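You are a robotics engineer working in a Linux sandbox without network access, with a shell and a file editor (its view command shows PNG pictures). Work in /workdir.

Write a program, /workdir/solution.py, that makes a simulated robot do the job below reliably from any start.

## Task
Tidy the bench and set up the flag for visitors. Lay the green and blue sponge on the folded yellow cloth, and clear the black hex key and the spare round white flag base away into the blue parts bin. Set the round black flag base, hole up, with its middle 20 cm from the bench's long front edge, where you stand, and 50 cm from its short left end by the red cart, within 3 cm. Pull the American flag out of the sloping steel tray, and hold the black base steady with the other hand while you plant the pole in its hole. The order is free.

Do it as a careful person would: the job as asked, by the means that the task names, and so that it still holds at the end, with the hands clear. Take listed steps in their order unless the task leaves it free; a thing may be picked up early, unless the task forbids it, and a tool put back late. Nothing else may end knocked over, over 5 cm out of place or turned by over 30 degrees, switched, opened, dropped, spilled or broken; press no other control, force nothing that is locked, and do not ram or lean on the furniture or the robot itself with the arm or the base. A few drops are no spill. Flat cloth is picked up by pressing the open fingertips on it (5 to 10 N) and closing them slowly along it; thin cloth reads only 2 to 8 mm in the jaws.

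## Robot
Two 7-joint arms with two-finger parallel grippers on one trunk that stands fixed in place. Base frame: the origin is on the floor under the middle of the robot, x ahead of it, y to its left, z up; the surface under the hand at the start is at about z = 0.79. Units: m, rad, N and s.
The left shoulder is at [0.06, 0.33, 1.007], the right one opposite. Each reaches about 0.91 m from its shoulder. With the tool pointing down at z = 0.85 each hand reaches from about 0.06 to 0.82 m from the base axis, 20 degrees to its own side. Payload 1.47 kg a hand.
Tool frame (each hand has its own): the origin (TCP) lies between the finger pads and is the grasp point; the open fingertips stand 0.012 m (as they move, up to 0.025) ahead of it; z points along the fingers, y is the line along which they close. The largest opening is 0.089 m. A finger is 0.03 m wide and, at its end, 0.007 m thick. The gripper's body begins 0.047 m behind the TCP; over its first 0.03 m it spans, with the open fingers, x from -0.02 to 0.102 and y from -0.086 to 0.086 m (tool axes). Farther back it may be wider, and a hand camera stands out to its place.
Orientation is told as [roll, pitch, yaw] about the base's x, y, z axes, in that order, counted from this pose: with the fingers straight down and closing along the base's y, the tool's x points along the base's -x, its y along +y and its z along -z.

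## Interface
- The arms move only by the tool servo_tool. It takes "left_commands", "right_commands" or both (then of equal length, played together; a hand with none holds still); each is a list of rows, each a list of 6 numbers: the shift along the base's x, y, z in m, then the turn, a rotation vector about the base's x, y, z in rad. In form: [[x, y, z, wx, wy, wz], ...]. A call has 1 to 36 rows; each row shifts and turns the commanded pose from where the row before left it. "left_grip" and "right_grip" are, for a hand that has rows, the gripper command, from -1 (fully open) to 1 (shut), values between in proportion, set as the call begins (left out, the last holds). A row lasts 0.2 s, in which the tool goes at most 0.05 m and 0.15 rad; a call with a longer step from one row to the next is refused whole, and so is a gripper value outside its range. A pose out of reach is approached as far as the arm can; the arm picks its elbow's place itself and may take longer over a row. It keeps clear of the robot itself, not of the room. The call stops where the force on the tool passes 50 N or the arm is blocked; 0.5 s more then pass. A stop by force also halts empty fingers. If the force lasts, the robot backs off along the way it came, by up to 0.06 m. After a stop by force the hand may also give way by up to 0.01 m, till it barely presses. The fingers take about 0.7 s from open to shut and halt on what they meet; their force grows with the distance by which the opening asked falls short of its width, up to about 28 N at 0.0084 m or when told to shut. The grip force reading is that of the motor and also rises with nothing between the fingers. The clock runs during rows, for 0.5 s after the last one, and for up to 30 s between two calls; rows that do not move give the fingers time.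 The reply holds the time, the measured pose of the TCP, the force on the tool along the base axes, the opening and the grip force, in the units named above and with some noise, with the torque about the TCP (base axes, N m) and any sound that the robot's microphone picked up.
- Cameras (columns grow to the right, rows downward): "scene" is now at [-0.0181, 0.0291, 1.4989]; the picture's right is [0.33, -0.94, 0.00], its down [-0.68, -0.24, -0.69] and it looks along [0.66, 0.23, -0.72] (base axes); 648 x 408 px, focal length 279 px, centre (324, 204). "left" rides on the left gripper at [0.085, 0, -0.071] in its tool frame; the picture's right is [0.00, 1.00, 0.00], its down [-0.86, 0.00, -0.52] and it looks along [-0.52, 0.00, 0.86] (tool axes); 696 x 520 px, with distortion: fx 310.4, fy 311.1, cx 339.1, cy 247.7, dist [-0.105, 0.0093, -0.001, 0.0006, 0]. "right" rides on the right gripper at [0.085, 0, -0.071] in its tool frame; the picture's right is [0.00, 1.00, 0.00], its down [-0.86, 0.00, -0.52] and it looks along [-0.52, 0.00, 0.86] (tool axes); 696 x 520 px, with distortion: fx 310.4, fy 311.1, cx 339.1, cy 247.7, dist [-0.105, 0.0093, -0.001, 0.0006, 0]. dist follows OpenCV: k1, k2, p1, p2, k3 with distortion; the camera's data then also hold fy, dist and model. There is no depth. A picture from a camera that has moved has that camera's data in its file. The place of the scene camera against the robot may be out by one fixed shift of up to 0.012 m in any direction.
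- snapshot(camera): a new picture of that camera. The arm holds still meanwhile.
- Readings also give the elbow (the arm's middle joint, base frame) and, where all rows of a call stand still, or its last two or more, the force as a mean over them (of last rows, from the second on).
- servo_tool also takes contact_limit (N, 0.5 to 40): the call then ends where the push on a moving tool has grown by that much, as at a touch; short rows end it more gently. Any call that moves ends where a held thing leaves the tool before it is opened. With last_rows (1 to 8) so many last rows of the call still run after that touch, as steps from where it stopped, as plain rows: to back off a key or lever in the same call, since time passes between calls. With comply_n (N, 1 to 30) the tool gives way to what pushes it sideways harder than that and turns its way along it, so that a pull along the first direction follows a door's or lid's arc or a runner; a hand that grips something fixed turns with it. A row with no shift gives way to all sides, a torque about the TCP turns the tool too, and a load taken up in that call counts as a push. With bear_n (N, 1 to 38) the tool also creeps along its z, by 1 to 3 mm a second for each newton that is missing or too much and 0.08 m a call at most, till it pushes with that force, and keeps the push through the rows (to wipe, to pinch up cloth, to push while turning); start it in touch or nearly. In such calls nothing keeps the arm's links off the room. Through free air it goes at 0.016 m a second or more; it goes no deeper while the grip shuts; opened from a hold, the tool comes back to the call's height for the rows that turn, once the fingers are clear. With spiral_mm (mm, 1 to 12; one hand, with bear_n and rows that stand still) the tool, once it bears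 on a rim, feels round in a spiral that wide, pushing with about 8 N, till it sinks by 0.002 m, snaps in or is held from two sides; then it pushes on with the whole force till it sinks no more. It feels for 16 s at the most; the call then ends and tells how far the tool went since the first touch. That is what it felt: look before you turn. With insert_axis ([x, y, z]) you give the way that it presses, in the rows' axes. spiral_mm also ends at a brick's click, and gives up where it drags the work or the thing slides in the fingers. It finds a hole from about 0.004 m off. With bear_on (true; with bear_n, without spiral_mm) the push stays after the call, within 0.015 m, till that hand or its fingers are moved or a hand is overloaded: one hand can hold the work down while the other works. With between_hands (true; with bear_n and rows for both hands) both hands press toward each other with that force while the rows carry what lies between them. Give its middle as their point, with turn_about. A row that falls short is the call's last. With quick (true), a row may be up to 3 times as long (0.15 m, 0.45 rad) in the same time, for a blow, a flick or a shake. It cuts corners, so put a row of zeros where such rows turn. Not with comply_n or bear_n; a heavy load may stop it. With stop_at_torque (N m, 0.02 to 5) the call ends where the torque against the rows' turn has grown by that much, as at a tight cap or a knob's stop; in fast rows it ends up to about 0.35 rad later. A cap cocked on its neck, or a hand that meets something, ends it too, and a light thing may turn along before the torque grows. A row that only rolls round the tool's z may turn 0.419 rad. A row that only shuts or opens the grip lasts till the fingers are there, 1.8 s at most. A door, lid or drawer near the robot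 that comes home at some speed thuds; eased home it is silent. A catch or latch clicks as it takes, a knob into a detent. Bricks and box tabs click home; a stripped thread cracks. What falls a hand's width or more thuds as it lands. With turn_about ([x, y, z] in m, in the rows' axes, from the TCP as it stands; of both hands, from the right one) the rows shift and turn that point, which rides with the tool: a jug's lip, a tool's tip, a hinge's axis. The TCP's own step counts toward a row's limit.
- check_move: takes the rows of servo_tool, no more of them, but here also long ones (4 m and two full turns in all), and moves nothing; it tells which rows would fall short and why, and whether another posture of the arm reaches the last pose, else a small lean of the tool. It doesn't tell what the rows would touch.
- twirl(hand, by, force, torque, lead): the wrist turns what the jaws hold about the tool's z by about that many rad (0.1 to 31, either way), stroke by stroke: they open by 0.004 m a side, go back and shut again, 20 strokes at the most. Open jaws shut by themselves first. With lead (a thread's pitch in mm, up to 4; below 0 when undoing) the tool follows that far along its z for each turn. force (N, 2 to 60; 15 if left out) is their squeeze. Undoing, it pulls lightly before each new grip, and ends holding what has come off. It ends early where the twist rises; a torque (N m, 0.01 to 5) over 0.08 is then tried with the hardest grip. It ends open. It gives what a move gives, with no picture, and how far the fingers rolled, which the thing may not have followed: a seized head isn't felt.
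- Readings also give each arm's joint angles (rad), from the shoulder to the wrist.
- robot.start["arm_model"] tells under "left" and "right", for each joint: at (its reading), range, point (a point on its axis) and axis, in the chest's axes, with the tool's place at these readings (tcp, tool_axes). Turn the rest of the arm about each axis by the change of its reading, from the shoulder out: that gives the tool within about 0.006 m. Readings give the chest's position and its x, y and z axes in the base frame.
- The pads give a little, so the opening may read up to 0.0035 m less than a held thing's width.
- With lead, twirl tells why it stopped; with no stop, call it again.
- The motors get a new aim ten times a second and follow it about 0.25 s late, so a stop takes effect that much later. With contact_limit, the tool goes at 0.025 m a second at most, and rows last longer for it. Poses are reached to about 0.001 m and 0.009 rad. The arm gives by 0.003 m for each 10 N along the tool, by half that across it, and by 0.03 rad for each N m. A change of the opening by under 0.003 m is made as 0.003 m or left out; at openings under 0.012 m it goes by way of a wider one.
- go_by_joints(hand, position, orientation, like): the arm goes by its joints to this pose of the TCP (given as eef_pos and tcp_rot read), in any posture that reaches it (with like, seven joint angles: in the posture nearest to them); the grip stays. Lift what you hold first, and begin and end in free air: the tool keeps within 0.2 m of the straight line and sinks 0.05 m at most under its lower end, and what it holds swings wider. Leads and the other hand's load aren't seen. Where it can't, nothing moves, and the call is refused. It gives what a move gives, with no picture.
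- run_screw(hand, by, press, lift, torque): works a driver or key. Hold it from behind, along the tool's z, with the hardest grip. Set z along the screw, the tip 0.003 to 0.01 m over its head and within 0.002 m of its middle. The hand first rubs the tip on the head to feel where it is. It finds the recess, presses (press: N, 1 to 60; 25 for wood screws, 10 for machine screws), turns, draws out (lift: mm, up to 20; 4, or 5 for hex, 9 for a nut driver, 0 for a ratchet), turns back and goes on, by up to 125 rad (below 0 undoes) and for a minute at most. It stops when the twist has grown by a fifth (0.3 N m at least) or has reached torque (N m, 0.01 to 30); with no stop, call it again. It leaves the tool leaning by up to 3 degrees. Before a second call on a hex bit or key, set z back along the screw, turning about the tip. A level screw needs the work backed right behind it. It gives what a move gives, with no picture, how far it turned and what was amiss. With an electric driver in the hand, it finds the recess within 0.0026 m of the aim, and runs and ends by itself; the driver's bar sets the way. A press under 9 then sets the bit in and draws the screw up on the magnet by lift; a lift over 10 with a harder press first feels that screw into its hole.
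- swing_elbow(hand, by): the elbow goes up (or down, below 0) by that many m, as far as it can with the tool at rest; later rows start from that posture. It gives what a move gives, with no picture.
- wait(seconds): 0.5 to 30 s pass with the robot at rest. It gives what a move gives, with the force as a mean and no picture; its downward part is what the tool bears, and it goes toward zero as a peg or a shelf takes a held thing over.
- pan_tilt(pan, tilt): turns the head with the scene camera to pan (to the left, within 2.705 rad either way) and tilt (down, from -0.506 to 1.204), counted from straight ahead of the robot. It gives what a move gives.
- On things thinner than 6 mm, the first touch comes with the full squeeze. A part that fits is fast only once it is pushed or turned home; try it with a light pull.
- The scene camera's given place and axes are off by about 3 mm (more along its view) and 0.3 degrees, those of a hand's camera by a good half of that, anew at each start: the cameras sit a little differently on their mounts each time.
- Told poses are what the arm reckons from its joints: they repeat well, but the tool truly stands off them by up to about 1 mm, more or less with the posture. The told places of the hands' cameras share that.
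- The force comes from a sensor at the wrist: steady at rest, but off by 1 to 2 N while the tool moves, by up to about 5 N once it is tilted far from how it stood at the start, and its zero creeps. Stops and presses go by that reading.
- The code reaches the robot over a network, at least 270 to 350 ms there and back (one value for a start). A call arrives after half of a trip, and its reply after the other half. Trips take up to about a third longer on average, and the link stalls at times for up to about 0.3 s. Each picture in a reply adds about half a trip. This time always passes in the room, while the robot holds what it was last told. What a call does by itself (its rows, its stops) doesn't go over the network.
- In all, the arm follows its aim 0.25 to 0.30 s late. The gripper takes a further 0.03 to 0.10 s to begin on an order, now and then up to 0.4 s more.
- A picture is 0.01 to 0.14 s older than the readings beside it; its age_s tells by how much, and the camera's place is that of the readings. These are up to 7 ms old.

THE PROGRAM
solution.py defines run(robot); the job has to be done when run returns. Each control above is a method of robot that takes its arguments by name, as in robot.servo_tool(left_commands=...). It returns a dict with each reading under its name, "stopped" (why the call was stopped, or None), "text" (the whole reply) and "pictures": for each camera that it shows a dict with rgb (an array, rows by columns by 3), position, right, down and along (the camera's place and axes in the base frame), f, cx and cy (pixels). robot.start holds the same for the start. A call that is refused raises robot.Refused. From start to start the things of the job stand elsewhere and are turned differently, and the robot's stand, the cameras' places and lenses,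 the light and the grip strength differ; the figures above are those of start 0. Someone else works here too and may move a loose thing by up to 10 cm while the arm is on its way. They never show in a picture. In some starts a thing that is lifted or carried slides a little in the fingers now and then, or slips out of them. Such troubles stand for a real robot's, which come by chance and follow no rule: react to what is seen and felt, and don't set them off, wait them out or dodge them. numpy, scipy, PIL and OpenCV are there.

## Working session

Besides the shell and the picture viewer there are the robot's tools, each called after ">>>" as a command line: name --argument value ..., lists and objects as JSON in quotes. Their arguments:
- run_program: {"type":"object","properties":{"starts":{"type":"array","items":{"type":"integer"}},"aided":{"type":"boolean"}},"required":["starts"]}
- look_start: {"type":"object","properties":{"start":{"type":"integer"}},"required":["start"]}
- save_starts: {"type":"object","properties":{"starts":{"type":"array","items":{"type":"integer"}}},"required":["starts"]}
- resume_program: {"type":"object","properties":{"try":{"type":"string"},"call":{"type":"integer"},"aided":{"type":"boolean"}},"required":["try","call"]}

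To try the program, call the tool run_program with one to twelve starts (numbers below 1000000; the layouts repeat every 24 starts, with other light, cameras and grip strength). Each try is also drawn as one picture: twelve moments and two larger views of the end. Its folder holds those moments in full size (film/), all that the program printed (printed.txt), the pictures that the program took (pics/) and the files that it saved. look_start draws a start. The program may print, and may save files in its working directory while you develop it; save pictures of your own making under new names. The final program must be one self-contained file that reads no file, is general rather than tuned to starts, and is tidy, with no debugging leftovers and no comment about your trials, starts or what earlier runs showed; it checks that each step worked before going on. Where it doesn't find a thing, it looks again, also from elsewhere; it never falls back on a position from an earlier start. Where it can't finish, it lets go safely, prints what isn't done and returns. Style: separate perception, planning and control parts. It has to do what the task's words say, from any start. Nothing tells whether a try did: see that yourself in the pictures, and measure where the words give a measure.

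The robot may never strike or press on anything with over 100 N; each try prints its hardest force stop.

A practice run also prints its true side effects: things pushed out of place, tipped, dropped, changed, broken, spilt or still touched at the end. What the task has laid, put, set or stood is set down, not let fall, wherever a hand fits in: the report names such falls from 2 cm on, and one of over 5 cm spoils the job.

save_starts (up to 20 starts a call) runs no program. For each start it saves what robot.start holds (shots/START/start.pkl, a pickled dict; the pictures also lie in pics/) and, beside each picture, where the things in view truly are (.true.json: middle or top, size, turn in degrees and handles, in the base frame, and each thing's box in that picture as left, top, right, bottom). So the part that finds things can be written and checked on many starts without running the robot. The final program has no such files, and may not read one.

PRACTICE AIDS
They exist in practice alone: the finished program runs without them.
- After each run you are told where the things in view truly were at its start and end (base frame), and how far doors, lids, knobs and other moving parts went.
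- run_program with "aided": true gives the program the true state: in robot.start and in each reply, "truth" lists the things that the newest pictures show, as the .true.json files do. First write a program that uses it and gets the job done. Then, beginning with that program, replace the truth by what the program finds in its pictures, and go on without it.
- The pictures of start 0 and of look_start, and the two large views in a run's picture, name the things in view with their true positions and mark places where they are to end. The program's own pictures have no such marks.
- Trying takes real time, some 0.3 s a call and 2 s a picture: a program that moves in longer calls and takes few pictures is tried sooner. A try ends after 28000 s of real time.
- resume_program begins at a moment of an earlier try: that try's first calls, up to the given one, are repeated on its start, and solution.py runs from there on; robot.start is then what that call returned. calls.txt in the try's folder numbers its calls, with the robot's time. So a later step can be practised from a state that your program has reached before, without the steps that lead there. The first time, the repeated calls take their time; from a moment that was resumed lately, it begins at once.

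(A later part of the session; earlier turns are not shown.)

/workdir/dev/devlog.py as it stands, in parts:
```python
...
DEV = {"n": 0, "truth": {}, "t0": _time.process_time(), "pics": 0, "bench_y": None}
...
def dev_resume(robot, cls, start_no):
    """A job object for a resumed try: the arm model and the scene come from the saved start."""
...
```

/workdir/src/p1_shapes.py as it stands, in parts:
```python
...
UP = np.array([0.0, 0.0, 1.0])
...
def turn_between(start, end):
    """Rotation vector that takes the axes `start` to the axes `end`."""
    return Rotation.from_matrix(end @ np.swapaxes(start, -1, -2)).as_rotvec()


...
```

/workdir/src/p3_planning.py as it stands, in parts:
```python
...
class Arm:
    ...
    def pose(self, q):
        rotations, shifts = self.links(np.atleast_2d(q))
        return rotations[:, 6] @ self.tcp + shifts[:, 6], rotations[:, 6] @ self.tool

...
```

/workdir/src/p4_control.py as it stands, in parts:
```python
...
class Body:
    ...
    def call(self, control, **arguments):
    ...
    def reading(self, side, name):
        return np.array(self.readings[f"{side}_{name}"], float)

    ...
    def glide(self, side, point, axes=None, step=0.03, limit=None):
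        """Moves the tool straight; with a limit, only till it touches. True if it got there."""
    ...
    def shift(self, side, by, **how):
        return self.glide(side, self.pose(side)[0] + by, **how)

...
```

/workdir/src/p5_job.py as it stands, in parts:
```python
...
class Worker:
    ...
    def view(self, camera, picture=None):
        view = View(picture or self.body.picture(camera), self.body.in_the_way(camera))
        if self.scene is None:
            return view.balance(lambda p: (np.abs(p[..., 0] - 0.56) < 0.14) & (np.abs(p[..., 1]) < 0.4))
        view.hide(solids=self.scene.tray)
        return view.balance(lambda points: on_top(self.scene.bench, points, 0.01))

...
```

```bash
cd /workdir; cat src/p4_control.py src/p5_job.py; cat dev/devlog.py dev/exp3.py dev/exp2.py dev/fake.py dev/replay.py dev/build.py dev/cam.py
```

```text
# ======================================================================================
# Control
# ======================================================================================

class Mishap(Exception):
    """A step did not end as it should."""


class Body:
    """The robot's controls, with its latest readings and what each hand holds."""

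    def __init__(self, robot):
        self.robot, self.readings = robot, robot.start
        self.arms = {side: Arm(robot.start, side) for side in SIDES}
        self.holds = dict.fromkeys(SIDES)

    def call(self, control, **arguments):
        try:
            reply = getattr(self.robot, control)(**arguments)
        except self.robot.Refused as refusal:
            raise Mishap(f"a move was refused ({refusal})") from refusal
        if "left_eef_pos" in reply:
            self.readings = reply
        dev_call(self, control, arguments, reply)  #DEV
        return reply

    def reading(self, side, name):
        return np.array(self.readings[f"{side}_{name}"], float)

    def joints(self, side):
        return self.reading(side, "joint angles")

    def width(self, side):
        return float(self.reading(side, "width"))

    def pose(self, side):
        axes = Rotation.from_euler("xyz", self.reading(side, "tcp_rot")).as_matrix() @ TOOL_DOWN
        return self.reading(side, "eef_pos"), axes

    def hand(self, side):
        hold = self.holds[side]
        return Hand(self.width(side), hold.spheres()) if hold else Hand(self.width(side))

    def spheres(self, side):
        """The whole arm with its hand and load, as it stands."""
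        point, axes = self.pose(side)
        palm, ends = self.hand(side).spheres(point[None], axes[None])
        return np.vstack([self.arms[side].spheres(self.joints(side))[0], palm[0], ends[0]])

    def in_the_way(self, camera):
        """Spheres of the robot that may hide things from a camera."""
        spheres = [self.spheres(side) for side in SIDES if side != camera]
        if camera in SIDES:
            hand = self.hand(camera)
            own = np.vstack([finger_spheres(hand.opening), palm_spheres(hand.opening)[:-2]])
            spheres.append(carry(own, *self.pose(camera)))
        return np.vstack(spheres) + (0, 0, 0, 0.003)

    def picture(self, camera):
        return self.call("snapshot", camera=camera)["pictures"][camera]

    def glide(self, side, point, axes=None, step=0.03, limit=None):
        """Moves the tool straight; with a limit, only till it touches. True if it got there."""
        start, start_axes = self.pose(side)
        shift = point - start
        spin = np.zeros(3) if axes is None else turn_between(start_axes, axes)
        count = int(np.ceil(max(np.linalg.norm(shift) / step, np.linalg.norm(spin) / 0.1, 1)))
        row = (np.r_[shift, spin] / count).tolist()
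        guard = {} if limit is None else {"contact_limit": limit}
        for done in range(0, count, 36):
            rows = {f"{side}_commands": [row] * min(36, count - done)}
            if self.call("servo_tool", **rows, **guard)["stopped"]:
                return False
        return True

    def shift(self, side, by, **how):
        return self.glide(side, self.pose(side)[0] + by, **how)

    def grip(self, side, opening):
        """Drives the fingers toward an opening, and tells the one they got to."""
        command = float(np.clip(1 - 2 * opening / FULL_OPENING, -1, 1))
        self.call("servo_tool", **{f"{side}_commands": [[0.0] * 6] * 4, f"{side}_grip": command})
        return self.width(side)

    def follow(self, side, path):
        """Goes through the postures of a path."""
        arm = self.arms[side]
        for joints in split_path(arm, path):
            points, axes = arm.pose(joints)
            angles = Rotation.from_matrix(axes[0] @ TOOL_DOWN).as_euler("xyz")
            reply = self.call("go_by_joints", hand=side, position=points[0].tolist(),
                              orientation=angles.tolist(), like=joints.tolist())
            if reply["stopped"]:
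                raise Mishap(f"the {side} arm was stopped on its way ({reply['stopped']})")
            if np.abs(self.joints(side) - joints).max() > 0.5:
                raise Mishap(f"the {side} arm ended in another posture")
# ======================================================================================
# The job
# ======================================================================================

WORDS = {"sponge": "the sponge", "cloth": "the cloth", "bin": "the parts bin", "key": "the hex key",
         "white": "the white base", "black": "the black base", "flag": "the flag"}
DESTINATIONS = {"sponge": "cloth", "key": "bin", "white": "bin", "black": None}
SQUEEZE_TO = {"sponge": 0.04, "key": 0.0, "white": 0.0, "black": 0.0}
HELD_WIDTHS = {"sponge": (0.02, 0.07), "key": (0.0015, 0.009), "white": (0.012, 0.03), "black": (0.012, 0.03)}
LOOKOUTS = ((0.25, -0.25), (0.30, -0.60), (0.48, -0.42), (0.52, -0.70), (0.38, -0.12), (0.15, -0.85))


def other(side):
    return SIDES[1 - SIDES.index(side)]


class Worker:
    """Looking and getting about."""

    def __init__(self, robot):
        self.body = Body(robot)
        self.scene = None
        self.start = robot.start

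    def view(self, camera, picture=None):
        view = View(picture or self.body.picture(camera), self.body.in_the_way(camera))
        if self.scene is None:
            return view.balance(lambda p: (np.abs(p[..., 0] - 0.56) < 0.14) & (np.abs(p[..., 1]) < 0.4))
        view.hide(solids=self.scene.tray)
        return view.balance(lambda points: on_top(self.scene.bench, points, 0.01))

    def room(self, side, without=(), alone=False):
        spheres = np.zeros((0, 4)) if alone else self.body.spheres(other(side)) + (0, 0, 0, 0.005)
        return Room(self.scene.solids(without), spheres)

    def travel(self, side, joints, without=()):
        arm, now = self.body.arms[side], self.body.joints(side)
        points, axes = arm.pose(np.array([now, joints]))
        if (np.abs(joints - now).max() < 0.2 and np.linalg.norm(points[0] - points[1]) < 0.002
                and np.abs(axes[0] - axes[1]).max() < 0.01):
            return
        path = find_path(arm, self.body.hand(side), self.room(side, without), now, joints)
        if path is None:
            raise Mishap(f"there is no free way for the {side} arm")
        self.body.follow(side, path)

    def park(self, side):
        self.travel(side, parking_joints(self.body.arms[side]))

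    def look_at(self, target, sides=SIDES, bearings=None, distance=0.36):
        """A view of a point from above, by whichever of the hands gets there best."""
        bearings = np.arange(12) * np.pi / 6 if bearings is None else bearings
        choices = []
        for side in sides:
            room = self.room(side, alone=len(sides) == 2)
            options = viewing_options(target, distance, bearings, room)
            stances = settle(self.body.arms[side], self.body.hand(side), room, options)
            choices += [(stance.cost + 0.15 * np.abs(stance.joints - self.body.joints(side)).max(), side, stance)
                        for stance in stances]
        if not choices:
            return None
        _, side, stance = min(choices, key=lambda choice: choice[0])
        if len(sides) == 2:
            self.park(other(side))
        self.travel(side, stance.joints)
        return self.view(side)

    def notice(self, names, views, area=None):
        """Updates the places of those of the things that the views show, and names them."""
        seen = []
        for name in FINDERS:
            if name in names:
                place = self.scene.find(name, views, area)
                dev_seen(self, name, place)  #DEV
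                if place:
                    self.scene.places[name] = place
                    seen.append(name)
        return seen

    def search(self, name, sides=SIDES):
        """Looks for a thing where it last was, then all over the bench and from several sides."""
        last = self.scene.places.pop(name, None)
        targets = ([last.point] if last else []) + [self.scene.bench.to_base((*spot, 0)) for spot in LOOKOUTS]
        for bearings, target in itertools.product((None, (0.9, 1.4), (-0.9, -1.4)), targets):
            view = self.look_at(target, sides, bearings)
            if view and self.notice([name], [view]):
                return self.scene.places[name]
        raise Mishap(f"{WORDS[name]} was not found")

    def locate(self, name):
        return self.scene.places.get(name) or self.search(name)

    def survey(self):
        """Finds the bench and what is on it."""
        pictures = [self.start["pictures"][side] for side in SIDES]
        bench = find_bench([self.view(side, picture) for side, picture in zip(SIDES, pictures)])
        if bench is None:
            raise Mishap("the bench was not found")
        self.scene = Scene(bench)
        dev_bench(self)  #DEV
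        self.notice(FINDERS, [self.view(side, picture) for side, picture in zip(SIDES, pictures)])
        for side in sorted(SIDES, key=lambda s: -abs(self.body.pose(s)[0][1])):
            self.park(side)


class Tidier(Worker):
    """Taking things and setting them down."""

    def targets(self, name):
        if DESTINATIONS[name] is None:
            return spots_near(self.scene.goal(), 0.012, 1.0)
        home = self.scene.places[DESTINATIONS[name]]
        if name == "sponge":
            return spots_near(home.point + UP * CLOTH[2], 0.015, 0.5)
        return spots_in_bin(name, home)

    def settings(self, side, hold, targets, alone=False):
        opening = release_opening(hold.name, hold.place)
        room = self.room(side, (hold.name, *RESTS_ON[hold.name]), alone)
        return settle(self.body.arms[side], Hand(opening, hold.spheres()), room, hold.setting_options(targets))

    def choose(self, name, targets):
        """The hand and the grasp with which a thing can be brought to one of the targets."""
        place = self.scene.places[name]
        opening, options = grasp_options(name, place)
        plans = []
        for side in SIDES:
            grasps = settle(self.body.arms[side], Hand(opening), self.room(side, (name,), True), options, thorough=True)
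            for grasp in distinct(grasps)[:24]:
                if plans and grasp.cost + 0.2 > min(plan[0] for plan in plans):
                    break
                settings = self.settings(side, Hold(name, place, grasp.point, grasp.axes), targets, True)
                if settings:
                    plans.append((grasp.cost + settings[0].cost, side, grasp))
        return min(plans, key=lambda plan: plan[0], default=None)

    def plan_move(self, name):
        """As choose, by way of a free spot in both arms' reach where one hand can't do it alone."""
        direct = self.choose(name, self.targets(name))
        if direct and direct[0] < 5:
            return direct[1], direct[2], False
        relay = self.choose(name, self.free_spots(name))
        if relay and (direct is None or relay[0] + 2 < direct[0]):
            return relay[1], relay[2], True
        if direct:
            return direct[1], direct[2], False
        raise Mishap(f"no hand can get at {WORDS[name]}")

    def free_spots(self, name):
        return clear_spots(self.scene.bench, self.room("left", (name,), True), self.scene.goal())

    def approach(self, side, name, grasp):
        """Comes down round a thing, looking before and after. False if it isn't where it was."""
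        planned, view = self.scene.places[name], self.view(side)
        self.notice([name], [view], around(planned.point, 0.03 if name in ("key", "white", "black") else 0.09))
        place = self.scene.places[name]
        spin = turn(UP * turn_since(name, planned, place))
        if place.distance(planned) > 0.014 or spin[0, 0] < 0.97 or self.scene.is_gone(name, view):
            return False
        point, axes = place.point + spin @ (grasp.point - planned.point), spin @ grasp.axes
        self.body.glide(side, point + grasp.back, axes)
        if not self.body.glide(side, point + UP * 0.005 * (name == "key"), step=0.004, limit=4):
            return False
        if self.scene.is_gone(name, self.view(side)):
            return False
        if name == "key":
            self.body.glide(side, point - UP * 0.005, step=0.001, limit=3)
            self.body.shift(side, -UP * 0.0012)
        return True

    def take(self, name):
        """Picks a thing up. Tells the hand that has it, and whether it goes to a free spot first."""
        for _ in range(5):
            place = self.locate(name)
            side, grasp, relay = self.plan_move(name)
            dev_plan(name, side, grasp, relay)  #DEV
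            self.park(other(side))
            opening = grasp_options(name, place)[0]
            self.body.grip(side, opening)
            self.travel(side, grasp.joints)
            if self.approach(side, name, grasp):
                place = self.scene.places[name]
                low, high = HELD_WIDTHS[name]
                if low < self.body.grip(side, SQUEEZE_TO[name]) < high:
                    self.body.holds[side] = Hold(name, place, *self.body.pose(side))
                    del self.scene.places[name]
                    self.body.shift(side, UP * 0.01, step=0.005)
                    self.body.shift(side, grasp.back - UP * 0.01, step=0.015)
                    return side, relay
                self.body.grip(side, opening)
            self.body.glide(side, grasp.point + grasp.back)
            if not self.notice([name], [self.view(side)]):
                self.search(name)
        raise Mishap(f"{WORDS[name]} could not be taken")

    def put(self, side, relay):
        """Sets down what a hand holds."""
        hold = self.body.holds[side]
        name, home = hold.name, DESTINATIONS[hold.name]
        for _ in range(5):
            settings = self.settings(side, hold, self.free_spots(name) if relay else self.targets(name))
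            if not settings:
                raise Mishap(f"there is no way to set {WORDS[name]} down")
            now = self.body.joints(side)
            setting = min(settings, key=lambda s: s.cost + 0.1 * np.abs(s.joints - now).max())
            dev_plan(name + " set", side, setting, relay)  #DEV
            self.travel(side, setting.joints)
            point = setting.point
            if home and not relay:
                view = self.view(side)
                view.hide(carry(hold.spheres(), *self.body.pose(side)) + (0, 0, 0, 0.008))
                if self.scene.is_gone(home, view):
                    self.search(home)
                    continue
            self.body.glide(side, point + UP * 0.025, step=0.004, limit=4)
            self.body.glide(side, point - UP * 0.004, step=0.0015, limit=2.5)
            height = self.body.pose(side)[0][2] - point[2]
            dev_log("set down at", round(height, 4))  #DEV
            if height > 0.02:
                self.body.glide(side, point + setting.back)
                continue
            self.body.grip(side, release_opening(name, hold.place))
            self.body.holds[side] = None
            self.body.shift(side, UP * 0.03, step=0.01)
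            self.body.glide(side, point + setting.back)
            self.scene.places[name] = replace(hold.place, point=setting.target.point, yaw=setting.target.yaw)
            self.view(side)  #DEV
            return
        raise Mishap(f"{WORDS[name]} could not be set down")

    def bring(self, name):
        for _ in range(3):
            if DESTINATIONS[name]:
                self.locate(DESTINATIONS[name])
            side, relay = self.take(name)
            self.put(side, relay)
            if not relay:
                return


def run(robot):
    job = Tidier(robot)
    job.survey()
    for name in ("sponge", "key", "white", "black"):
        try:
            job.bring(name)
        except Mishap as mishap:
            print("MISHAP", mishap)
            return
    for side in SIDES:
        job.park(side)
import time as _time, pickle as _pickle
np.set_printoptions(precision=4, suppress=True, linewidth=220)
DEV = {"n": 0, "truth": {}, "t0": _time.process_time(), "pics": 0, "bench_y": None}
def dev_log(*a):
    print(f"[{DEV['n']:3d}]", *a)
def dev_truth(reply):
    tr = reply.get("truth") if hasattr(reply, "get") else None
    if not tr: return
    things = tr["things"] if isinstance(tr, dict) and "things" in tr else tr
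    if isinstance(things, dict): things = [t for v in things.values() for t in (v["things"] if isinstance(v, dict) else v)]
    for t in things:
        if not isinstance(t, dict): continue
        n = {'folded cleaning cloth': 'cloth', 'parts bin': 'bin', 'hex key': 'key', 'pin block': 'block', 'small american flag': 'flag', "black stand's hole": 'hole'}.get(t["name"], t["name"])
        if n == 'flag desk stand': DEV["truth"].setdefault('_stands', []).append(t); DEV["truth"]['_stands'] = DEV["truth"]['_stands'][-2:]
        DEV["truth"][n] = t
def dev_call(body, control, args, reply):
    DEV["n"] += 1
    dev_truth(reply)
    if control == "snapshot":
        cam = args["camera"]
        _pickle.dump({"readings": {k: v for k, v in body.readings.items() if k not in ("pictures", "text")}, "truth": reply.get("truth"), "holds": {s: h and dict(h.__dict__, place=getattr(h, 'place', None) and h.place.__dict__) for s, h in body.holds.items()}}, open(f"state_{DEV['n']:03d}.pkl", "wb"))
        dev_log("   snap", cam); return
    side = args.get("hand") or ("left" if "left_commands" in args else "right")
    extra = {k: (round(v, 2) if isinstance(v, float) else v) for k, v in args.items() if k not in ("hand", "position", "orientation", "like", "left_commands", "right_commands")}
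    sound = [l for l in reply["text"].split("\n") if "sound" in l.lower() or "heard" in l.lower() or "spiral" in l.lower() or "felt" in l.lower()]
    dev_log("  ", control[:5], side[0], extra or "", "p", body.reading(side, "eef_pos"), "w", body.width(side), "gf", body.reading(side, "grip_force"), "F", body.reading(side, "ft_force"), "t", reply["time"], "cpu", round(_time.process_time() - DEV["t0"]), ("STOP " + str(reply["stopped"])) if reply["stopped"] else "", sound or "")
def dev_seen(job, name, place):
    if not DEV["truth"]: dev_truth(job.start)
    if place is None: return dev_log("seen", name, None)
    T = DEV["truth"]; t = T.get(name); e = ""
    if name in ("white", "black") and T.get('_stands'):
        t = min(T['_stands'], key=lambda t: np.linalg.norm(np.array(t["centre"][:2]) - place.point[:2]))
    if t and "centre" in t:
        c = np.array(t["centre"][:2])
        if name == "key" and "yaw" in t: c = c + .0155 * heading(np.radians(t['yaw'] - 90))[:2] - .001 * heading(np.radians(t['yaw']))[:2]
        e = f"err {np.round((place.point[:2] - c) * 1e3, 1)} tyaw {t.get('yaw')} tilt {t.get('tilt')}"
    dev_log("seen", name, place.point, f"yaw {np.degrees(place.yaw):.0f} q {place.quality:.2f}", place.form, e)
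def dev_bench(job):
    dev_log("bench", job.scene.bench.point, round(np.degrees(job.scene.bench.yaw), 2), "goal", job.scene.goal())
def dev_plan(name, side, st, relay=False):
    z = st.axes[:, 2]
    dev_log("PLAN", name, side, "relay" if relay else "", "cost", round(float(st.cost), 2), st.point, "z", np.round(z, 2), "x", np.round(st.axes[:, 0], 2), "back", st.back, "q", np.round(st.joints, 2))
def dev_resume(robot, cls, start_no):
    """A job object for a resumed try: the arm model and the scene come from the saved start."""
    class Fake:
        Refused = robot.Refused
        start = _pickle.load(open(f"/workdir/shots/{start_no}/start.pkl", "rb"))
    job = cls(Fake()); pictures = [Fake.start["pictures"][s] for s in SIDES]
    job.scene = Scene(find_bench([job.view(s, p) for s, p in zip(SIDES, pictures)]))
    job.notice(FINDERS, [job.view(s, p) for s, p in zip(SIDES, pictures)])
    job.body.robot = robot; job.body.call("wait", seconds=0.5)
    return job
def run(robot):
    job = dev_resume(robot, Tidier, 0); b = job.body; sc = job.scene; sc.flag_solids = []
    sc.places["black"] = place = Place(np.array([0.5088, 0.0314, 0.79]))
    axis = np.array([0.006, np.sin(np.radians(15)), np.cos(np.radians(15))]); pole = Pole(np.array([0.699, 0.299, 1.149]) - axis * 0.139, axis)
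    held = b.holds["left"] = pole.into(*b.pose("left")); print(held)
    pl = settle(b.arms["left"], Hand(0.005, held.spheres()[5:]), job.room("left", ("black",)), planting_options(held, b.pose("left")[1], place, np.radians(120)))[0]; dev_plan("plant", "left", pl)
    away = unit(-pl.axes[:, 2] * (1, 1, 0))
    for extra in (0.0, 0.02, 0.04, 0.06, 0.09, 0.12):
        q, good = b.arms["left"].solve((pl.point + pl.back + (away + UP * 0.3) * extra)[None], pl.axes[None], pl.joints[None], 20)
        try:
            job.travel("left", q[0]); print("ok at", extra); break
        except Mishap as m: print(extra, m)
    job.view("left"); job.view("right")
    d = pl.point + pl.back - b.pose("left")[0]
    print(robot.check_move(left_commands=[list(d / 4) + [0, 0, 0]] * 4 + [[0, 0, -0.015, 0, 0, 0]] * 4)["text"])
    b.glide("left", pl.point + pl.back, step=0.004, limit=3); job.view("left"); job.view("right"); job.view("scene")
    b.shift("left", -UP * 0.025, step=0.003, limit=2); job.view("left"); job.view("right"); print(DEV["truth"]["flag"], DEV["truth"]["hole"])
    b.shift("left", -UP * 0.02, step=0.001, limit=2); job.view("left"); job.view("right"); print(DEV["truth"]["flag"], DEV["truth"]["hole"])
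def arm_spheres_at(body, side, joints, opening):
    arm = body.arms[side]; palm, ends = Hand(opening).spheres(*arm.pose(joints))
    return np.vstack([arm.spheres(joints)[0], palm[0], ends[0]])
def run(robot):
    job = Tidier(robot); job.survey(); b = job.body; sc = job.scene
    side, relay = job.take("black"); job.put(side, relay); job.notice(["black"], [job.view(side)], around(sc.goal(), 0.1))
    job.park("right")
    T = DEV["truth"]["flag"]; axis = np.array([0.006, np.sin(np.radians(15)), np.cos(np.radians(15))]); pole = Pole(np.array(T["centre"]) - axis * 0.139, axis)
    b.grip("left", POLE_OPENING)
    for bearing in (-0.7, 0.35):
        axes = tool_axes(bearing, 0.95); point = pole.at(0.09) - axes @ (CAMERA_AT + unit((-0.36, 0, 0.93)) * 0.27)
        st = settle(b.arms["left"], Hand(POLE_OPENING), job.room("left"), [Stance(point, axes, np.zeros(3))])
        job.travel("left", st[0].joints); job.view("left")
    g = settle(b.arms["left"], Hand(POLE_OPENING), job.room("left", ("flag",)), pole_options(pole))[0]; dev_plan("pole", "left", g)
    job.travel("left", g.joints, ("flag",)); job.view("left")
    b.glide("left", g.point, step=0.004, limit=3); job.view("left")
    b.grip("left", 0.0); held = pole.into(*b.pose("left")); job.view("left")
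    for k in range(4): b.shift("left", pole.axis * (0.01 if k < 3 else 0.04), step=0.003)
    b.holds["left"] = held; job.view("left"); print(DEV["truth"]["flag"])
    b.shift("left", np.array([-0.08, 0, 0])); sc.flag_solids = []; job.view("left")
    place = sc.places["black"]; best = []
    for st in distinct(settle(b.arms["right"], Hand(BASE_OPENING), job.room("right", ("black",), True), steadying_options(place), True)):
        room = Room(sc.solids(("black",)), arm_spheres_at(b, "right", st.working_joints, 0.018))
        pl = settle(b.arms["left"], b.hand("left"), room, planting_options(held, b.pose("left")[1], place, st.target))
        print(round(np.degrees(st.target)), round(st.cost, 2), pl and round(pl[0].cost, 2))
        if pl: best.append((st.cost + pl[0].cost, st, pl[0]))
    _, st, pl = min(best, key=lambda x: x[0]); dev_plan("steady", "right", st); dev_plan("plant", "left", pl)
    b.grip("right", BASE_OPENING); job.travel("right", st.joints); job.notice(["black"], [job.view("right")], around(place.point, 0.1))
    d = sc.places["black"].point - place.point
    b.glide("right", st.point + d, step=0.004, limit=4); job.view("right")
    b.grip("right", 0.0); job.view("right")
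    job.travel("left", pl.joints); job.view("left"); job.view("right"); job.view("scene")
    b.shift("left", -UP * 0.025, step=0.003, limit=2); job.view("left"); job.view("right"); print(DEV["truth"]["flag"], DEV["truth"]["hole"])
    b.shift("left", -UP * 0.02, step=0.001, limit=2); job.view("left"); job.view("right"); print(DEV["truth"]["flag"], DEV["truth"]["hole"])
# plans from the start pictures only, no robot
import sys,pickle,time,json
sys.path.insert(0,'/workdir'); import solution as S; from solution import *
class R:
    class Refused(Exception): pass
def job_for(s):
    r=R(); r.start=pickle.load(open(f'/workdir/shots/{s}/start.pkl','rb'))
    S.DEV['truth'].clear()
    for c in ('left','right'): dev_truth({'truth':json.load(open(f'/workdir/shots/{s}/pics/000_{c}.true.json'))})
    j=Tidier(r); j.park=lambda side:None; j.survey(); return j
if __name__=='__main__':
  for s in map(int,sys.argv[1:]):
    print('=====',s); t=time.time(); j=job_for(s); print('survey',round(time.time()-t,1))
    for side in SIDES:
        t=time.time(); a=j.body.arms[side]; p=find_path(a,j.body.hand(side),j.room(side),j.body.joints(side),parking_joints(a)); print('park',side,p and len(p),p and len(split_path(a,p)),round(time.time()-t,1))
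    for n in DESTINATIONS:
        t=time.time()
        if n not in j.scene.places: continue
        try:
            side,g,relay=j.plan_move(n); dev_plan(n,side,g,relay)
            st=j.settings(side,Hold(n,j.scene.places[n],g.point,g.axes),j.free_spots(n) if relay else j.targets(n),True)[0]; dev_plan('   set',side,st); 
            if not relay: j.scene.places[n]=replace(j.scene.places[n],point=st.target.point,yaw=st.target.yaw)
        except Mishap as m: print('MISHAP',m)
        print(round(time.time()-t,1),'s')
# rebuilds the views of a run from its pictures and states
import sys,pickle,glob,json,time,re
sys.path.insert(0,'/workdir'); sys.path.insert(0,'/workdir/dev'); import solution as S; from solution import *
from cam import loadd
from fake import job_for,R
def snaps(run):
    states=sorted(glob.glob(f'{run}/state_*.pkl')); pics=[p for p in sorted(glob.glob(f'{run}/pics/*.png')) if not p.split('/')[-1].startswith('000')]
    return [(int(re.findall(r'(\d+)\.pkl',s)[0]),s,p) for s,p in zip(states,pics)]
def view_of(j,s,p):
    st=pickle.load(open(s,'rb')); j.body.readings=st['readings']; dev_truth(st)
    cam=p.split('_')[-1][:-4]; return j.view(cam,loadd(p)),cam,st
if __name__=='__main__':
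    run=sys.argv[1]; j=job_for(int(run.rstrip('/').split('start')[-1])%24); names=sys.argv[2].split(','); sel=set(map(int,sys.argv[3:]))
    for n,s,p in snaps(run):
        if sel and n not in sel: continue
        v,cam,st=view_of(j,s,p); S.DEV['n']=n
        for name in names:
            k=j.scene.places.get(name); t=time.time()
            f=FINDERS[name].find(j.scene.masked(name,v),j.scene.bench,around(k.point,.17) if k else work_area(j.scene.bench),BENCH_Z); dev_seen(j,name,f)
            if k: j.scene.is_gone(name,v)
import sys,glob,re
final='final' in sys.argv
parts=[open(f).read().rstrip('\n')+'\n' for f in sorted(glob.glob('/workdir/src/p*.py'))]
if final:
    s='\n\n'.join(parts); s=''.join(l for l in s.splitlines(True) if not l.rstrip().endswith('#DEV'))
else:
    s='\n\n'.join(parts[:1]+[open('/workdir/dev/devlog.py').read()]+parts[1:])
    for a in sys.argv[1:]:
        if a.endswith('.py'): s+='\n\n'+open(a).read()
compile(s,'solution.py','exec'); open('/workdir/solution.py','w').write(s); print(len(s.splitlines()),'lines')
import numpy as np, cv2, json
from PIL import Image
class Cam:
    def __init__(s,d):
        s.rgb=d['rgb']; s.p=np.array(d['position'],float)
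        R=np.array([d['right'],d['down'],d['along']],float); u,_,vt=np.linalg.svd(R); s.R=u@vt
        s.K=np.array([[d['f'],0,d['cx']],[0,d.get('fy',d['f']),d['cy']],[0,0,1.]]); s.d=np.array(d.get('dist',[0]*5),float)
    def ray(s,uv):
        uv=np.array(uv,float).reshape(-1,1,2)
        n=cv2.undistortPointsIter(uv,s.K,s.d,None,None,(3,30,1e-9)).reshape(-1,2)
        r=np.c_[n,np.ones(len(n))]@s.R
        return r/np.linalg.norm(r,axis=1,keepdims=True)
    def proj(s,P):
        c=(np.array(P,float).reshape(-1,3)-s.p)@s.R.T
        return cv2.projectPoints(c,np.zeros(3),np.zeros(3),s.K,s.d)[0].reshape(-1,2)
    def plane(s,uv,z):
        r=s.ray(uv); return s.p+r*((z-s.p[2])/r[:,2])[:,None]
def loadd(f):
    d=json.load(open(f.replace('.png','')+'.json')); d['rgb']=np.array(Image.open(f.replace('.png','')+'.png').convert('RGB')); return d
def load(f): return Cam(loadd(f))
def tri(obs):
    A=np.zeros((3,3));b=np.zeros(3)
    for c,uv in obs:
        r=c.ray(uv)[0]; M=np.eye(3)-np.outer(r,r); A+=M; b+=M@c.p
    P=np.linalg.solve(A,b)
    return np.round(P,4),[np.round(c.proj(P)[0]-uv,1).tolist() for c,uv in obs]
def crop(f,x0,y0,x1,y1,k=4,step=10):
    im=np.array(Image.open(f).convert('RGB'))[y0:y1,x0:x1]
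    im=cv2.resize(im,None,fx=k,fy=k,interpolation=cv2.INTER_CUBIC)
    for x in range((x0+step-1)//step*step,x1,step):
        X=int((x-x0+.5)*k); cv2.line(im,(X,0),(X,6),(255,255,0)); 
        if x%(2*step)==0: cv2.putText(im,str(x),(X-12,18),0,.35,(255,255,0))
    for y in range((y0+step-1)//step*step,y1,step):
        Y=int((y-y0+.5)*k); cv2.line(im,(0,Y),(6,Y),(255,255,0)); 
        if y%(2*step)==0: cv2.putText(im,str(y),(8,Y+4),0,.35,(255,255,0))
    return im
def hstack(ims,out):
    h=max(i.shape[0] for i in ims)
    Image.fromarray(np.hstack([np.pad(i,((0,h-i.shape[0]),(0,4),(0,0))) for i in ims])).save(out)
```

```bash
cd /workdir; cat runs/009_start0/printed.txt | cut -c1-330; tail -22 runs/009_start0/calls.txt | cut -c1-200; ls runs/009_start0 runs/009_start0/pics
```

```text
[  0] seen bin [0.3605 0.1019 0.79  ] yaw 267 q 0.94 None 
[  0] seen cloth [0.4794 0.2963 0.79  ] yaw -16 q 0.87 None 
[  0] seen block [ 0.6278 -0.224   0.79  ] yaw -3 q 0.68 None 
[  0] seen scale [ 0.821  -0.2057  0.79  ] yaw 0 q 0.91 None 
[  0] seen sponge [0.7129 0.1717 0.79  ] yaw 62 q 0.96 (0.089, 0.06, 0.032) 
[  0] seen white [0.6504 0.323  0.79  ] yaw 0 q 1.00 None 
[  0] seen black [0.6659 0.0105 0.79  ] yaw 0 q 1.00 None 
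[  0] seen key [0.6344 0.121  0.79  ] yaw 83 q 1.00 1 
[  1]    wait r {'seconds': 0.5} p [0.5165 0.0181 0.8317] w 0.0216 gf 27.8 F [ 0.9 -0.1 -0.1] t 113.5 cpu 5  
Pole(tip=array([ 0.0747, -0.0005,  0.0772]), axis=array([-0.7439,  0.0006, -0.6683]))
[  1] PLAN plant left  cost 0.58 [0.5014 0.0331 0.9042] z [ 0.73 -0.13 -0.67] x [-0.66  0.12 -0.74] back [0.   0.   0.06] q [ 0.51 -0.08  0.09  2.37 -1.39  0.31 -1.47]
0.0 a move was refused (it found no way there; nothing moved)
[  2]    go_by l  p [0.5116 0.1869 1.1036] w 0.0047 gf 25.9 F [-0.1  0.  -0.1] t 119.5 cpu 6  
[  3]    go_by l  p [0.4815 0.0365 0.9707] w 0.0047 gf 26.9 F [ 0.1  0.  -0.1] t 124.5 cpu 6  
ok at 0.02
[  4]    snap left
[  5]    snap right
every row is in reach
[  6]    servo l {'contact_limit': 3} p [0.5014 0.0325 0.9637] w 0.0047 gf 25.6 F [ 0.2 -0.6  0.6] t 128.0 cpu 6  
[  7]    snap left
[  8]    snap right
[  9]    snap scene
[ 10]    servo l {'contact_limit': 2} p [0.5018 0.0333 0.9385] w 0.0047 gf 26.4 F [ 0.2 -0.2  0.5] t 132.2 cpu 6  
[ 11]    snap left
[ 12]    snap right
{'name': 'small american flag', 'centre': [0.51, 0.032, 0.971], 'size': [0.008, 0.008, 0.278], 'yaw': 128.0, 'tilt': 0, 'foot_top_z': [0.831, 1.11]} {'name': "black stand's hole", 'top': [0.509, 0.031, 0.797], 'size': [0.006, 0.006], 'yaw': -15.0}
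[ 13]    servo l {'contact_limit': 2} p [0.5016 0.0333 0.9289] w 0.0047 gf 25.7 F [ 0.1 -0.4  0.9] t 136.2 cpu 6 STOP stopped in row 11 (left hand): the force on the tool changed by as much as was asked; the commanded pose now lies on the row's line, as far along as the tool got 
[ 14]    snap left
[ 15]    snap right
{'name': 'small american flag', 'centre': [0.51, 0.032, 0.961], 'size': [0.008, 0.008, 0.278], 'yaw': 128.0, 'tilt': 0, 'foot_top_z': [0.822, 1.1]} {'name': "black stand's hole", 'top': [0.509, 0.031, 0.797], 'size': [0.006, 0.006], 'yaw': -15.0}
42 98.0 s go_by_joints
43 98.3 s snapshot
44 104.3 s servo_tool
45 104.6 s snapshot
46 106.9 s servo_tool
47 107.2 s snapshot
48 113.5 s wait
49 119.5 s go_by_joints
50 124.5 s go_by_joints
51 124.8 s snapshot
52 125.3 s snapshot
53 125.9 s check_move
54 128.0 s servo_tool
55 128.3 s snapshot
56 128.8 s snapshot
57 129.3 s snapshot
58 132.2 s servo_tool
59 132.5 s snapshot
60 133.0 s snapshot
61 136.2 s servo_tool
62 136.5 s snapshot
63 137.1 s snapshot
runs/009_start0:
calls.txt
film
film.png
pics
printed.txt
solution.py
state_004.pkl
state_005.pkl
state_007.pkl
state_008.pkl
state_009.pkl
state_011.pkl
state_012.pkl
state_014.pkl
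state_015.pkl

runs/009_start0/pics:
064_right.json
064_right.png
071_left.json
071_left.png
072_right.json
072_right.png
076_left.json
076_left.png
077_right.json
077_right.png
078_scene.json
078_scene.png
080_left.json
080_left.png
081_right.json
081_right.png
084_left.json
084_left.png
085_right.json
085_right.png
```

```bash
cd /workdir; cat > dev/exp4.py <<'EOF'
def run(robot):
    job = dev_resume(robot, Tidier, 0); b = job.body
    top = b.pose("left")[0]; axes = b.pose("left")[1]
    def spiral(mm=5, n=8):
        r = b.call("servo_tool", left_commands=[[0.0] * 6] * 3, bear_n=n, spiral_mm=mm, insert_axis=[0, 0, -1])
        print(r["text"][:900]); print("moved", b.pose("left")[0] - top, turn_between(axes, b.pose("left")[1]), "right", b.pose("right")[0], b.reading("right", "ft_force"))
        job.view("right"); job.view("left"); print(DEV["truth"]["flag"], DEV["truth"]["hole"])
    spiral()
    for off in ((0.002, 0), (0, -0.003), (-0.003, 0.002)):
        p = b.pose("left")[0]
        b.glide("left", np.r_[p[:2], top[2] + 0.006], step=0.004, limit=8)
        job.view("right"); print(DEV["truth"]["flag"], DEV["truth"]["hole"])
        b.glide("left", top + np.r_[off, 0.006], axes)
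        b.shift("left", -UP * 0.012, step=0.001, limit=2)
        spiral()
EOF
python3 dev/build.py dev/exp4.py
```

```text
1582 lines
```

>>> resume_program --try "009_start0" --call 63 --aided true

```text
start 0: the program ran to its end; ended at 239 s after 25 calls; force stops 0; side effects: stand black is still touched; flag is still touched; flag cloth is still touched; picture: runs/010_start0/film.png
truly, at the start (base frame, m): sponge middle [0.713, 0.174, 0.806]; folded cleaning cloth middle [0.478, 0.298, 0.8], turned -106.0 degrees; flag desk stand middle [0.668, 0.011, 0.806], turned 26.0 degrees; demo bench top [0.69, -0.16, 0.79], turned -90.0 degrees; small american flag middle [0.778, 0.282, 1.081], turned 124.0 degrees; black stand's hole top [0.668, 0.011, 0.797], turned 26.0 degrees; flag desk stand middle [0.651, 0.325, 0.806], turned -115.0 degrees; parts bin middle [0.361, 0.103, 0.822], turned -3.0 degrees; hex key middle [0.622, 0.125, 0.792], turned 82.0 degrees
truly, at the end (base frame, m): sponge middle [0.713, 0.174, 0.806]; folded cleaning cloth middle [0.478, 0.298, 0.8], turned -106.0 degrees; flag desk stand middle [0.508, 0.034, 0.806], turned 22.0 degrees; demo bench top [0.69, -0.16, 0.79], turned -90.0 degrees; small american flag middle [0.513, 0.034, 0.937], turned 167.0 degrees; black stand's hole top [0.508, 0.034, 0.797], turned 22.0 degrees; flag desk stand middle [0.651, 0.325, 0.806], turned -115.0 degrees; parts bin middle [0.361, 0.103, 0.822], turned -3.0 degrees; hex key middle [0.622, 0.125, 0.792], turned 82.0 degrees; flag cloth middle [0.529, 0.067, 0.972], its own corners [[0.509, 0.035, 0.949], [0.545, 0.105, 0.894], [0.61, 0.058, 0.957], [0.513, 0.035, 1.05]], 35% lying open; nut middle [0.382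, 0.082, 0.798], turned 87.0 degrees; washer middle [0.384, 0.127, 0.795], turned 87.0 degrees; bolt middle [0.346, 0.104, 0.803], turned 87.0 degrees; pin block middle [0.63, -0.224, 0.803], turned -90.0 degrees; locating pin middle [0.648, -0.233, 0.845], turned -90.0 degrees; locating pin middle [0.648, -0.251, 0.845], turned -90.0 degrees
truly, parts that move: kitchen scale tare button slides from 0 (shut) to 2 (open) mm: -0 at the start, -0 to -0 on the way, -0 at the end
4.   2.1]
[ 17]    snap right
[ 18]    snap left
{'name': 'small american flag', 'centre': [0.504, 0.031, 0.937], 'size': [0.008, 0.008, 0.278], 'yaw': 159.0, 'tilt': 1, 'foot_top_z': [0.798, 1.076]} {'name': "black stand's hole", 'top': [0.505, 0.034, 0.797], 'size': [0.006, 0.006], 'yaw': 23.0}
[ 19]    servo l {'contact_limit': 8} p [0.4947 0.0335 0.9155] w 0.0047 gf 26.3 F [ 2.   2.6 -1.2] t 214.9 cpu 6  
[ 20]    snap right
{'name': 'small american flag', 'centre': [0.498, 0.032, 0.951], 'size': [0.008, 0.008, 0.278], 'yaw': 159.0, 'tilt': 3, 'foot_top_z': [0.812, 1.09]} {'name': "black stand's hole", 'top': [0.504, 0.035, 0.797], 'size': [0.006, 0.006], 'yaw': 23.0}
[ 21]    servo l  p [0.4979 0.0343 0.9233] w 0.0047 gf 25.6 F [ 1.4  3.  -1.1] t 216.6 cpu 6  
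[ 22]    servo l {'contact_limit': 2} p [0.4981 0.0345 0.9227] w 0.0047 gf 26.3 F [ 0.3  1.7 -0.2] t 218.2 cpu 6 STOP stopped in row 4 (left hand): the force on the tool changed by as much as was asked; the commanded pose now lies on the row's line, as far along as the tool got 
[ 23]    servo l {'bear_n': 8, 'spiral_mm': 5, 'insert_axis': [0, 0, -1]} p [0.5062 0.035  0.9003] w 0.0047 gf 25.7 F [-2.6  1.1  7.9] t 237.5 cpu 6  
time: 237.5
left_eef_pos: [0.5062, 0.035, 0.9003]
left_tcp_rot: [-0.014, -0.832, -0.162]
left_ft_force: [-2.6, 1.1, 7.9]
left_mean force: [0.58, 2.7, 7.61]
left_wrist_torque: [0.05, 0.28, -0.05]
left_width: 0.0047
left_grip_force: 25.7
left_joint angles: [0.428, 0.08, 0.161, 2.332, -1.761, 0.311, -1.086]
left_elbow: [0.1251, 0.2911, 1.2952]
right_eef_pos: [0.5182, 0.0141, 0.8353]
right_tcp_rot: [-0.003, -0.822, 2.096]
right_ft_force: [3.8, 1.4, -1.9]
right_mean force: [-0.19, -2.92, -0.17]
right_wrist_torque: [0.08, 0.04, 0.0]
right_width: 0.0135
right_grip_force: 27.7
right_joint angles: [0.3, 0.618, 0.086, 1.71, 0.857, 1.147, 0.915]
right_elbow: [0.2619, -0.263, 1.216]
left joints allow a turn about the tool's z of: [1.92, -4.014]
the left tool went since the first touch: [0.0077, 0.0017, -0.0013]
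chest position: [-0.0001, -0.0001, 1.0069]
chest axes: [[1.0, 0.0, 0.0001], [0.0, 1.0, 0.
moved [ 0.0045  0.0021 -0.0173] [-0.0082  0.0075  0.0046] right [0.5182 0.0141 0.8353] [ 3.8  1.4 -1.9]
[ 24]    snap right
[ 25]    snap left
{'name': 'small american flag', 'centre': [0.513, 0.034, 0.937], 'size': [0.008, 0.008, 0.278], 'yaw': 167.0, 'tilt': 2, 'foot_top_z': [0.798, 1.076]} {'name': "black stand's hole", 'top': [0.508, 0.034, 0.797], 'size': [0.006, 0.006], 'yaw': 22.0}
```

```bash
cd /workdir; grep -v -E "joint angles|elbow|chest|joints allow|^time|head pan" runs/010_start0/printed.txt | cut -c1-260 | sed -n 9,120p
```

```text
[  1]    wait r {'seconds': 0.5} p [0.5165 0.0181 0.8318] w 0.0216 gf 27.8 F [ 0.5 -0.2  0.1] t 144.6 cpu 5  
[  2]    servo l {'bear_n': 8, 'spiral_mm': 5, 'insert_axis': [0, 0, -1]} p [0.5001 0.0284 0.9037] w 0.0047 gf 26.0 F [4.9 5.8 8.5] t 162.8 cpu 5  
left_eef_pos: [0.5001, 0.0284, 0.9037]
left_tcp_rot: [0.023, -0.855, -0.182]
left_ft_force: [4.9, 5.8, 8.5]
left_mean force: [-0.38, 0.18, 7.91]
left_wrist_torque: [0.47, -0.26, 0.01]
left_width: 0.0047
left_grip_force: 26.0
right_eef_pos: [0.5174, 0.0157, 0.8325]
right_tcp_rot: [-0.002, -0.822, 2.098]
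right_ft_force: [-0.8, -4.3, 2.7]
right_mean force: [1.09, -0.44, 0.32]
right_wrist_torque: [0.12, 0.09, 0.09]
right_width: 0.0208
right_grip_force: 28.1
the left tool went since the first touch: [-0.0023, -0.0042, -0.0012]
moved [-0.0016 -0.0045 -0.0139] [ 0.012  -0.0194  0.0122] right [0.5174 0.0157 0.8325] [-0.8 -4.3  2.7]
[  3]    snap right
[  4]    snap left
{'name': 'small american flag', 'centre': [0.507, 0.026, 0.937], 'size': [0.008, 0.008, 0.278], 'yaw': 137.0, 'tilt': 2, 'foot_top_z': [0.798, 1.076]} {'name': "black stand's hole", 'top': [0.509, 0.029, 0.797], 'size': [0.006, 0.006], 'yaw': -13.0}
[  5]    servo l {'contact_limit': 8} p [0.4968 0.029  0.905 ] w 0.0047 gf 26.0 F [ 1.2 -0.5  2.3] t 165.6 cpu 5 STOP stopped in row 5 (left hand): the force on the tool changed by as much as was asked; the commanded pose now lies on the row's line, as far alo
[  6]    snap right
{'name': 'small american flag', 'centre': [0.502, 0.027, 0.938], 'size': [0.008, 0.008, 0.278], 'yaw': 140.0, 'tilt': 3, 'foot_top_z': [0.799, 1.077]} {'name': "black stand's hole", 'top': [0.508, 0.029, 0.797], 'size': [0.006, 0.006], 'yaw': -13.0}
[  7]    servo l  p [0.5021 0.0324 0.9222] w 0.0047 gf 26.0 F [-1.8 -1.1 -0.4] t 167.2 cpu 5  
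[  8]    servo l {'contact_limit': 2} p [0.503  0.0329 0.9208] w 0.0047 gf 26.1 F [-0.5 -1.1  0.3] t 169.0 cpu 5 STOP stopped in row 5 (left hand): the force on the tool changed by as much as was asked; the commanded pose now lies on the row's line, as far alo
[  9]    servo l {'bear_n': 8, 'spiral_mm': 5, 'insert_axis': [0, 0, -1]} p [0.5063 0.0341 0.9028] w 0.0047 gf 26.3 F [-3.7 -1.1  8.1] t 187.5 cpu 5  
left_eef_pos: [0.5063, 0.0341, 0.9028]
left_tcp_rot: [-0.012, -0.847, -0.16]
left_ft_force: [-3.7, -1.1, 8.1]
left_mean force: [-2.09, -0.8, 7.95]
left_wrist_torque: [-0.18, 0.11, 0.01]
left_width: 0.0047
left_grip_force: 26.3
right_eef_pos: [0.5176, 0.0174, 0.8339]
right_tcp_rot: [-0.004, -0.824, 2.098]
right_ft_force: [4.5, 2.0, 0.8]
right_mean force: [2.62, 0.2, 0.25]
right_wrist_torque: [0.12, 0.08, -0.05]
right_width: 0.0192
right_grip_force: 28.0
the left tool went since the first touch: [0.0026, 0.0019, -0.0011]
moved [ 0.0046  0.0012 -0.0148] [-0.0094 -0.0075  0.008 ] right [0.5176 0.0174 0.8339] [4.5 2.  0.8]
[ 10]    snap right
[ 11]    snap left
{'name': 'small american flag', 'centre': [0.517, 0.033, 0.937], 'size': [0.008, 0.008, 0.278], 'yaw': 151.0, 'tilt': 3, 'foot_top_z': [0.798, 1.076]} {'name': "black stand's hole", 'top': [0.509, 0.032, 0.797], 'size': [0.006, 0.006], 'yaw': -6.0}
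[ 12]    servo l {'contact_limit': 8} p [0.5069 0.0363 0.9181] w 0.0047 gf 25.9 F [-1.6 -0.4  0.4] t 190.6 cpu 5  
[ 13]    snap right
{'name': 'small american flag', 'centre': [0.519, 0.034, 0.952], 'size': [0.008, 0.008, 0.278], 'yaw': 153.0, 'tilt': 5, 'foot_top_z': [0.813, 1.091]} {'name': "black stand's hole", 'top': [0.507, 0.036, 0.797], 'size': [0.006, 0.006], 'yaw': 20.0}
[ 14]    servo l  p [0.5043 0.033  0.9236] w 0.0047 gf 26.4 F [ 1.8  3.6 -1.3] t 192.2 cpu 5  
[ 15]    servo l {'contact_limit': 2} p [0.5042 0.033  0.924 ] w 0.0047 gf 25.5 F [-0.1  0.6  0.8] t 193.6 cpu 6 STOP stopped in row 3 (left hand): the force on the tool changed by as much as was asked; the commanded pose now lies on the row's line, as far alo
[ 16]    servo l {'bear_n': 8, 'spiral_mm': 5, 'insert_axis': [0, 0, -1]} p [0.4988 0.0326 0.9014] w 0.0047 gf 25.9 F [4.9 2.2 7.8] t 211.8 cpu 6  
left_eef_pos: [0.4988, 0.0326, 0.9014]
left_tcp_rot: [0.03, -0.873, -0.182]
left_ft_force: [4.9, 2.2, 7.8]
left_mean force: [-1.36, 1.41, 7.68]
left_wrist_torque: [0.21, -0.26, 0.01]
left_width: 0.0047
left_grip_force: 25.9
right_eef_pos: [0.5161, 0.0141, 0.8351]
right_tcp_rot: [0.004, -0.822, 2.1]
right_ft_force: [-0.9, -4.0, 2.1]
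right_mean force: [2.15, -1.87, -0.24]
right_wrist_torque: [0.08, 0.09, 0.11]
right_width: 0.014
right_grip_force: 28.3
the left tool went since the first touch: [-0.0056, -0.0005, -0.0067]
moved [-0.0029 -0.0003 -0.0162] [ 0.0131 -0.0379  0.0176] right [0.5161 0.0141 0.8351] [-0.9 -4.   2.1]
[ 17]    snap right
[ 18]    snap left
{'name': 'small american flag', 'centre': [0.504, 0.031, 0.937], 'size': [0.008, 0.008, 0.278], 'yaw': 159.0, 'tilt': 1, 'foot_top_z': [0.798, 1.076]} {'name': "black stand's hole", 'top': [0.505, 0.034, 0.797], 'size': [0.006, 0.006], 'yaw': 23.0}
[ 19]    servo l {'contact_limit': 8} p [0.4947 0.0335 0.9155] w 0.0047 gf 26.3 F [ 2.   2.6 -1.2] t 214.9 cpu 6  
[ 20]    snap right
{'name': 'small american flag', 'centre': [0.498, 0.032, 0.951], 'size': [0.008, 0.008, 0.278], 'yaw': 159.0, 'tilt': 3, 'foot_top_z': [0.812, 1.09]} {'name': "black stand's hole", 'top': [0.504, 0.035, 0.797], 'size': [0.006, 0.006], 'yaw': 23.0}
[ 21]    servo l  p [0.4979 0.0343 0.9233] w 0.0047 gf 25.6 F [ 1.4  3.  -1.1] t 216.6 cpu 6  
[ 22]    servo l {'contact_limit': 2} p [0.4981 0.0345 0.9227] w 0.0047 gf 26.3 F [ 0.3  1.7 -0.2] t 218.2 cpu 6 STOP stopped in row 4 (left hand): the force on the tool changed by as much as was asked; the commanded pose now lies on the row's line, as far alo
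[ 23]    servo l {'bear_n': 8, 'spiral_mm': 5, 'insert_axis': [0, 0, -1]} p [0.5062 0.035  0.9003] w 0.0047 gf 25.7 F [-2.6  1.1  7.9] t 237.5 cpu 6  
left_eef_pos: [0.5062, 0.035, 0.9003]
left_tcp_rot: [-0.014, -0.832, -0.162]
left_ft_force: [-2.6, 1.1, 7.9]
left_mean force: [0.58, 2.7, 7.61]
left_wrist_torque: [0.05, 0.28, -0.05]
left_width: 0.0047
left_grip_force: 25.7
right_eef_pos: [0.5182, 0.0141, 0.8353]
right_tcp_rot: [-0.003, -0.822, 2.096]
right_ft_force: [3.8, 1.4, -1.9]
right_mean force: [-0.19, -2.92, -0.17]
right_wrist_torque: [0.08, 0.04, 0.0]
right_width: 0.0135
right_grip_force: 27.7
the left tool went since the first touch: [0.0077, 0.0017, -0.0013]
moved [ 0.0045  0.0021 -0.0173] [-0.0082  0.0075  0.0046] right [0.5182 0.0141 0.8353] [ 3.8  1.4 -1.9]
[ 24]    snap right
[ 25]    snap left
{'name': 'small american flag', 'centre': [0.513, 0.034, 0.937], 'size': [0.008, 0.008, 0.278], 'yaw': 167.0, 'tilt': 2, 'foot_top_z': [0.798, 1.076]} {'name': "black stand's hole", 'top': [0.508, 0.034, 0.797], 'size': [0.006, 0.006], 'yaw': 22.0}
```

```bash
cd /workdir; cat > dev/exp4.py <<'EOF'
def run(robot):
    job = dev_resume(robot, Tidier, 0); b = job.body
    top, axes = b.pose("left"); print("top", top)
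    import builtins
    res = []
    for dx, dy in [(0, 0), (-1, 0), (-1, -1), (0, -1), (1, -1), (-2, -1), (-1, -2), (0, -2), (-2, -2), (-0.5, -0.5), (-1.5, -0.5), (-0.5, -1.5), (-1.5, -1.5), (-2, 0), (-1, 1), (-1, -3)]:
        aim = np.r_[top[:2] + np.array([dx, dy]) * 1e-3, 0.9325]
        b.glide("left", aim + UP * 0.002); b.glide("left", aim); p0 = b.pose("left")[0]
        ok = b.shift("left", -UP * 0.008, step=0.0008, limit=2); p1 = b.pose("left")[0]; F = b.reading("left", "ft_force")
        res.append((dx, dy, (p0 - top) * 1e3, (p1 - top) * 1e3, ok, F))
        b.shift("left", UP * (0.9335 - p1[2]), step=0.003)
    for r in res: print(*r)
    job.view("left"); job.view("right"); print(DEV["truth"]["flag"], DEV["truth"]["hole"])
EOF
python3 dev/build.py dev/exp4.py
```

```text
1580 lines
```

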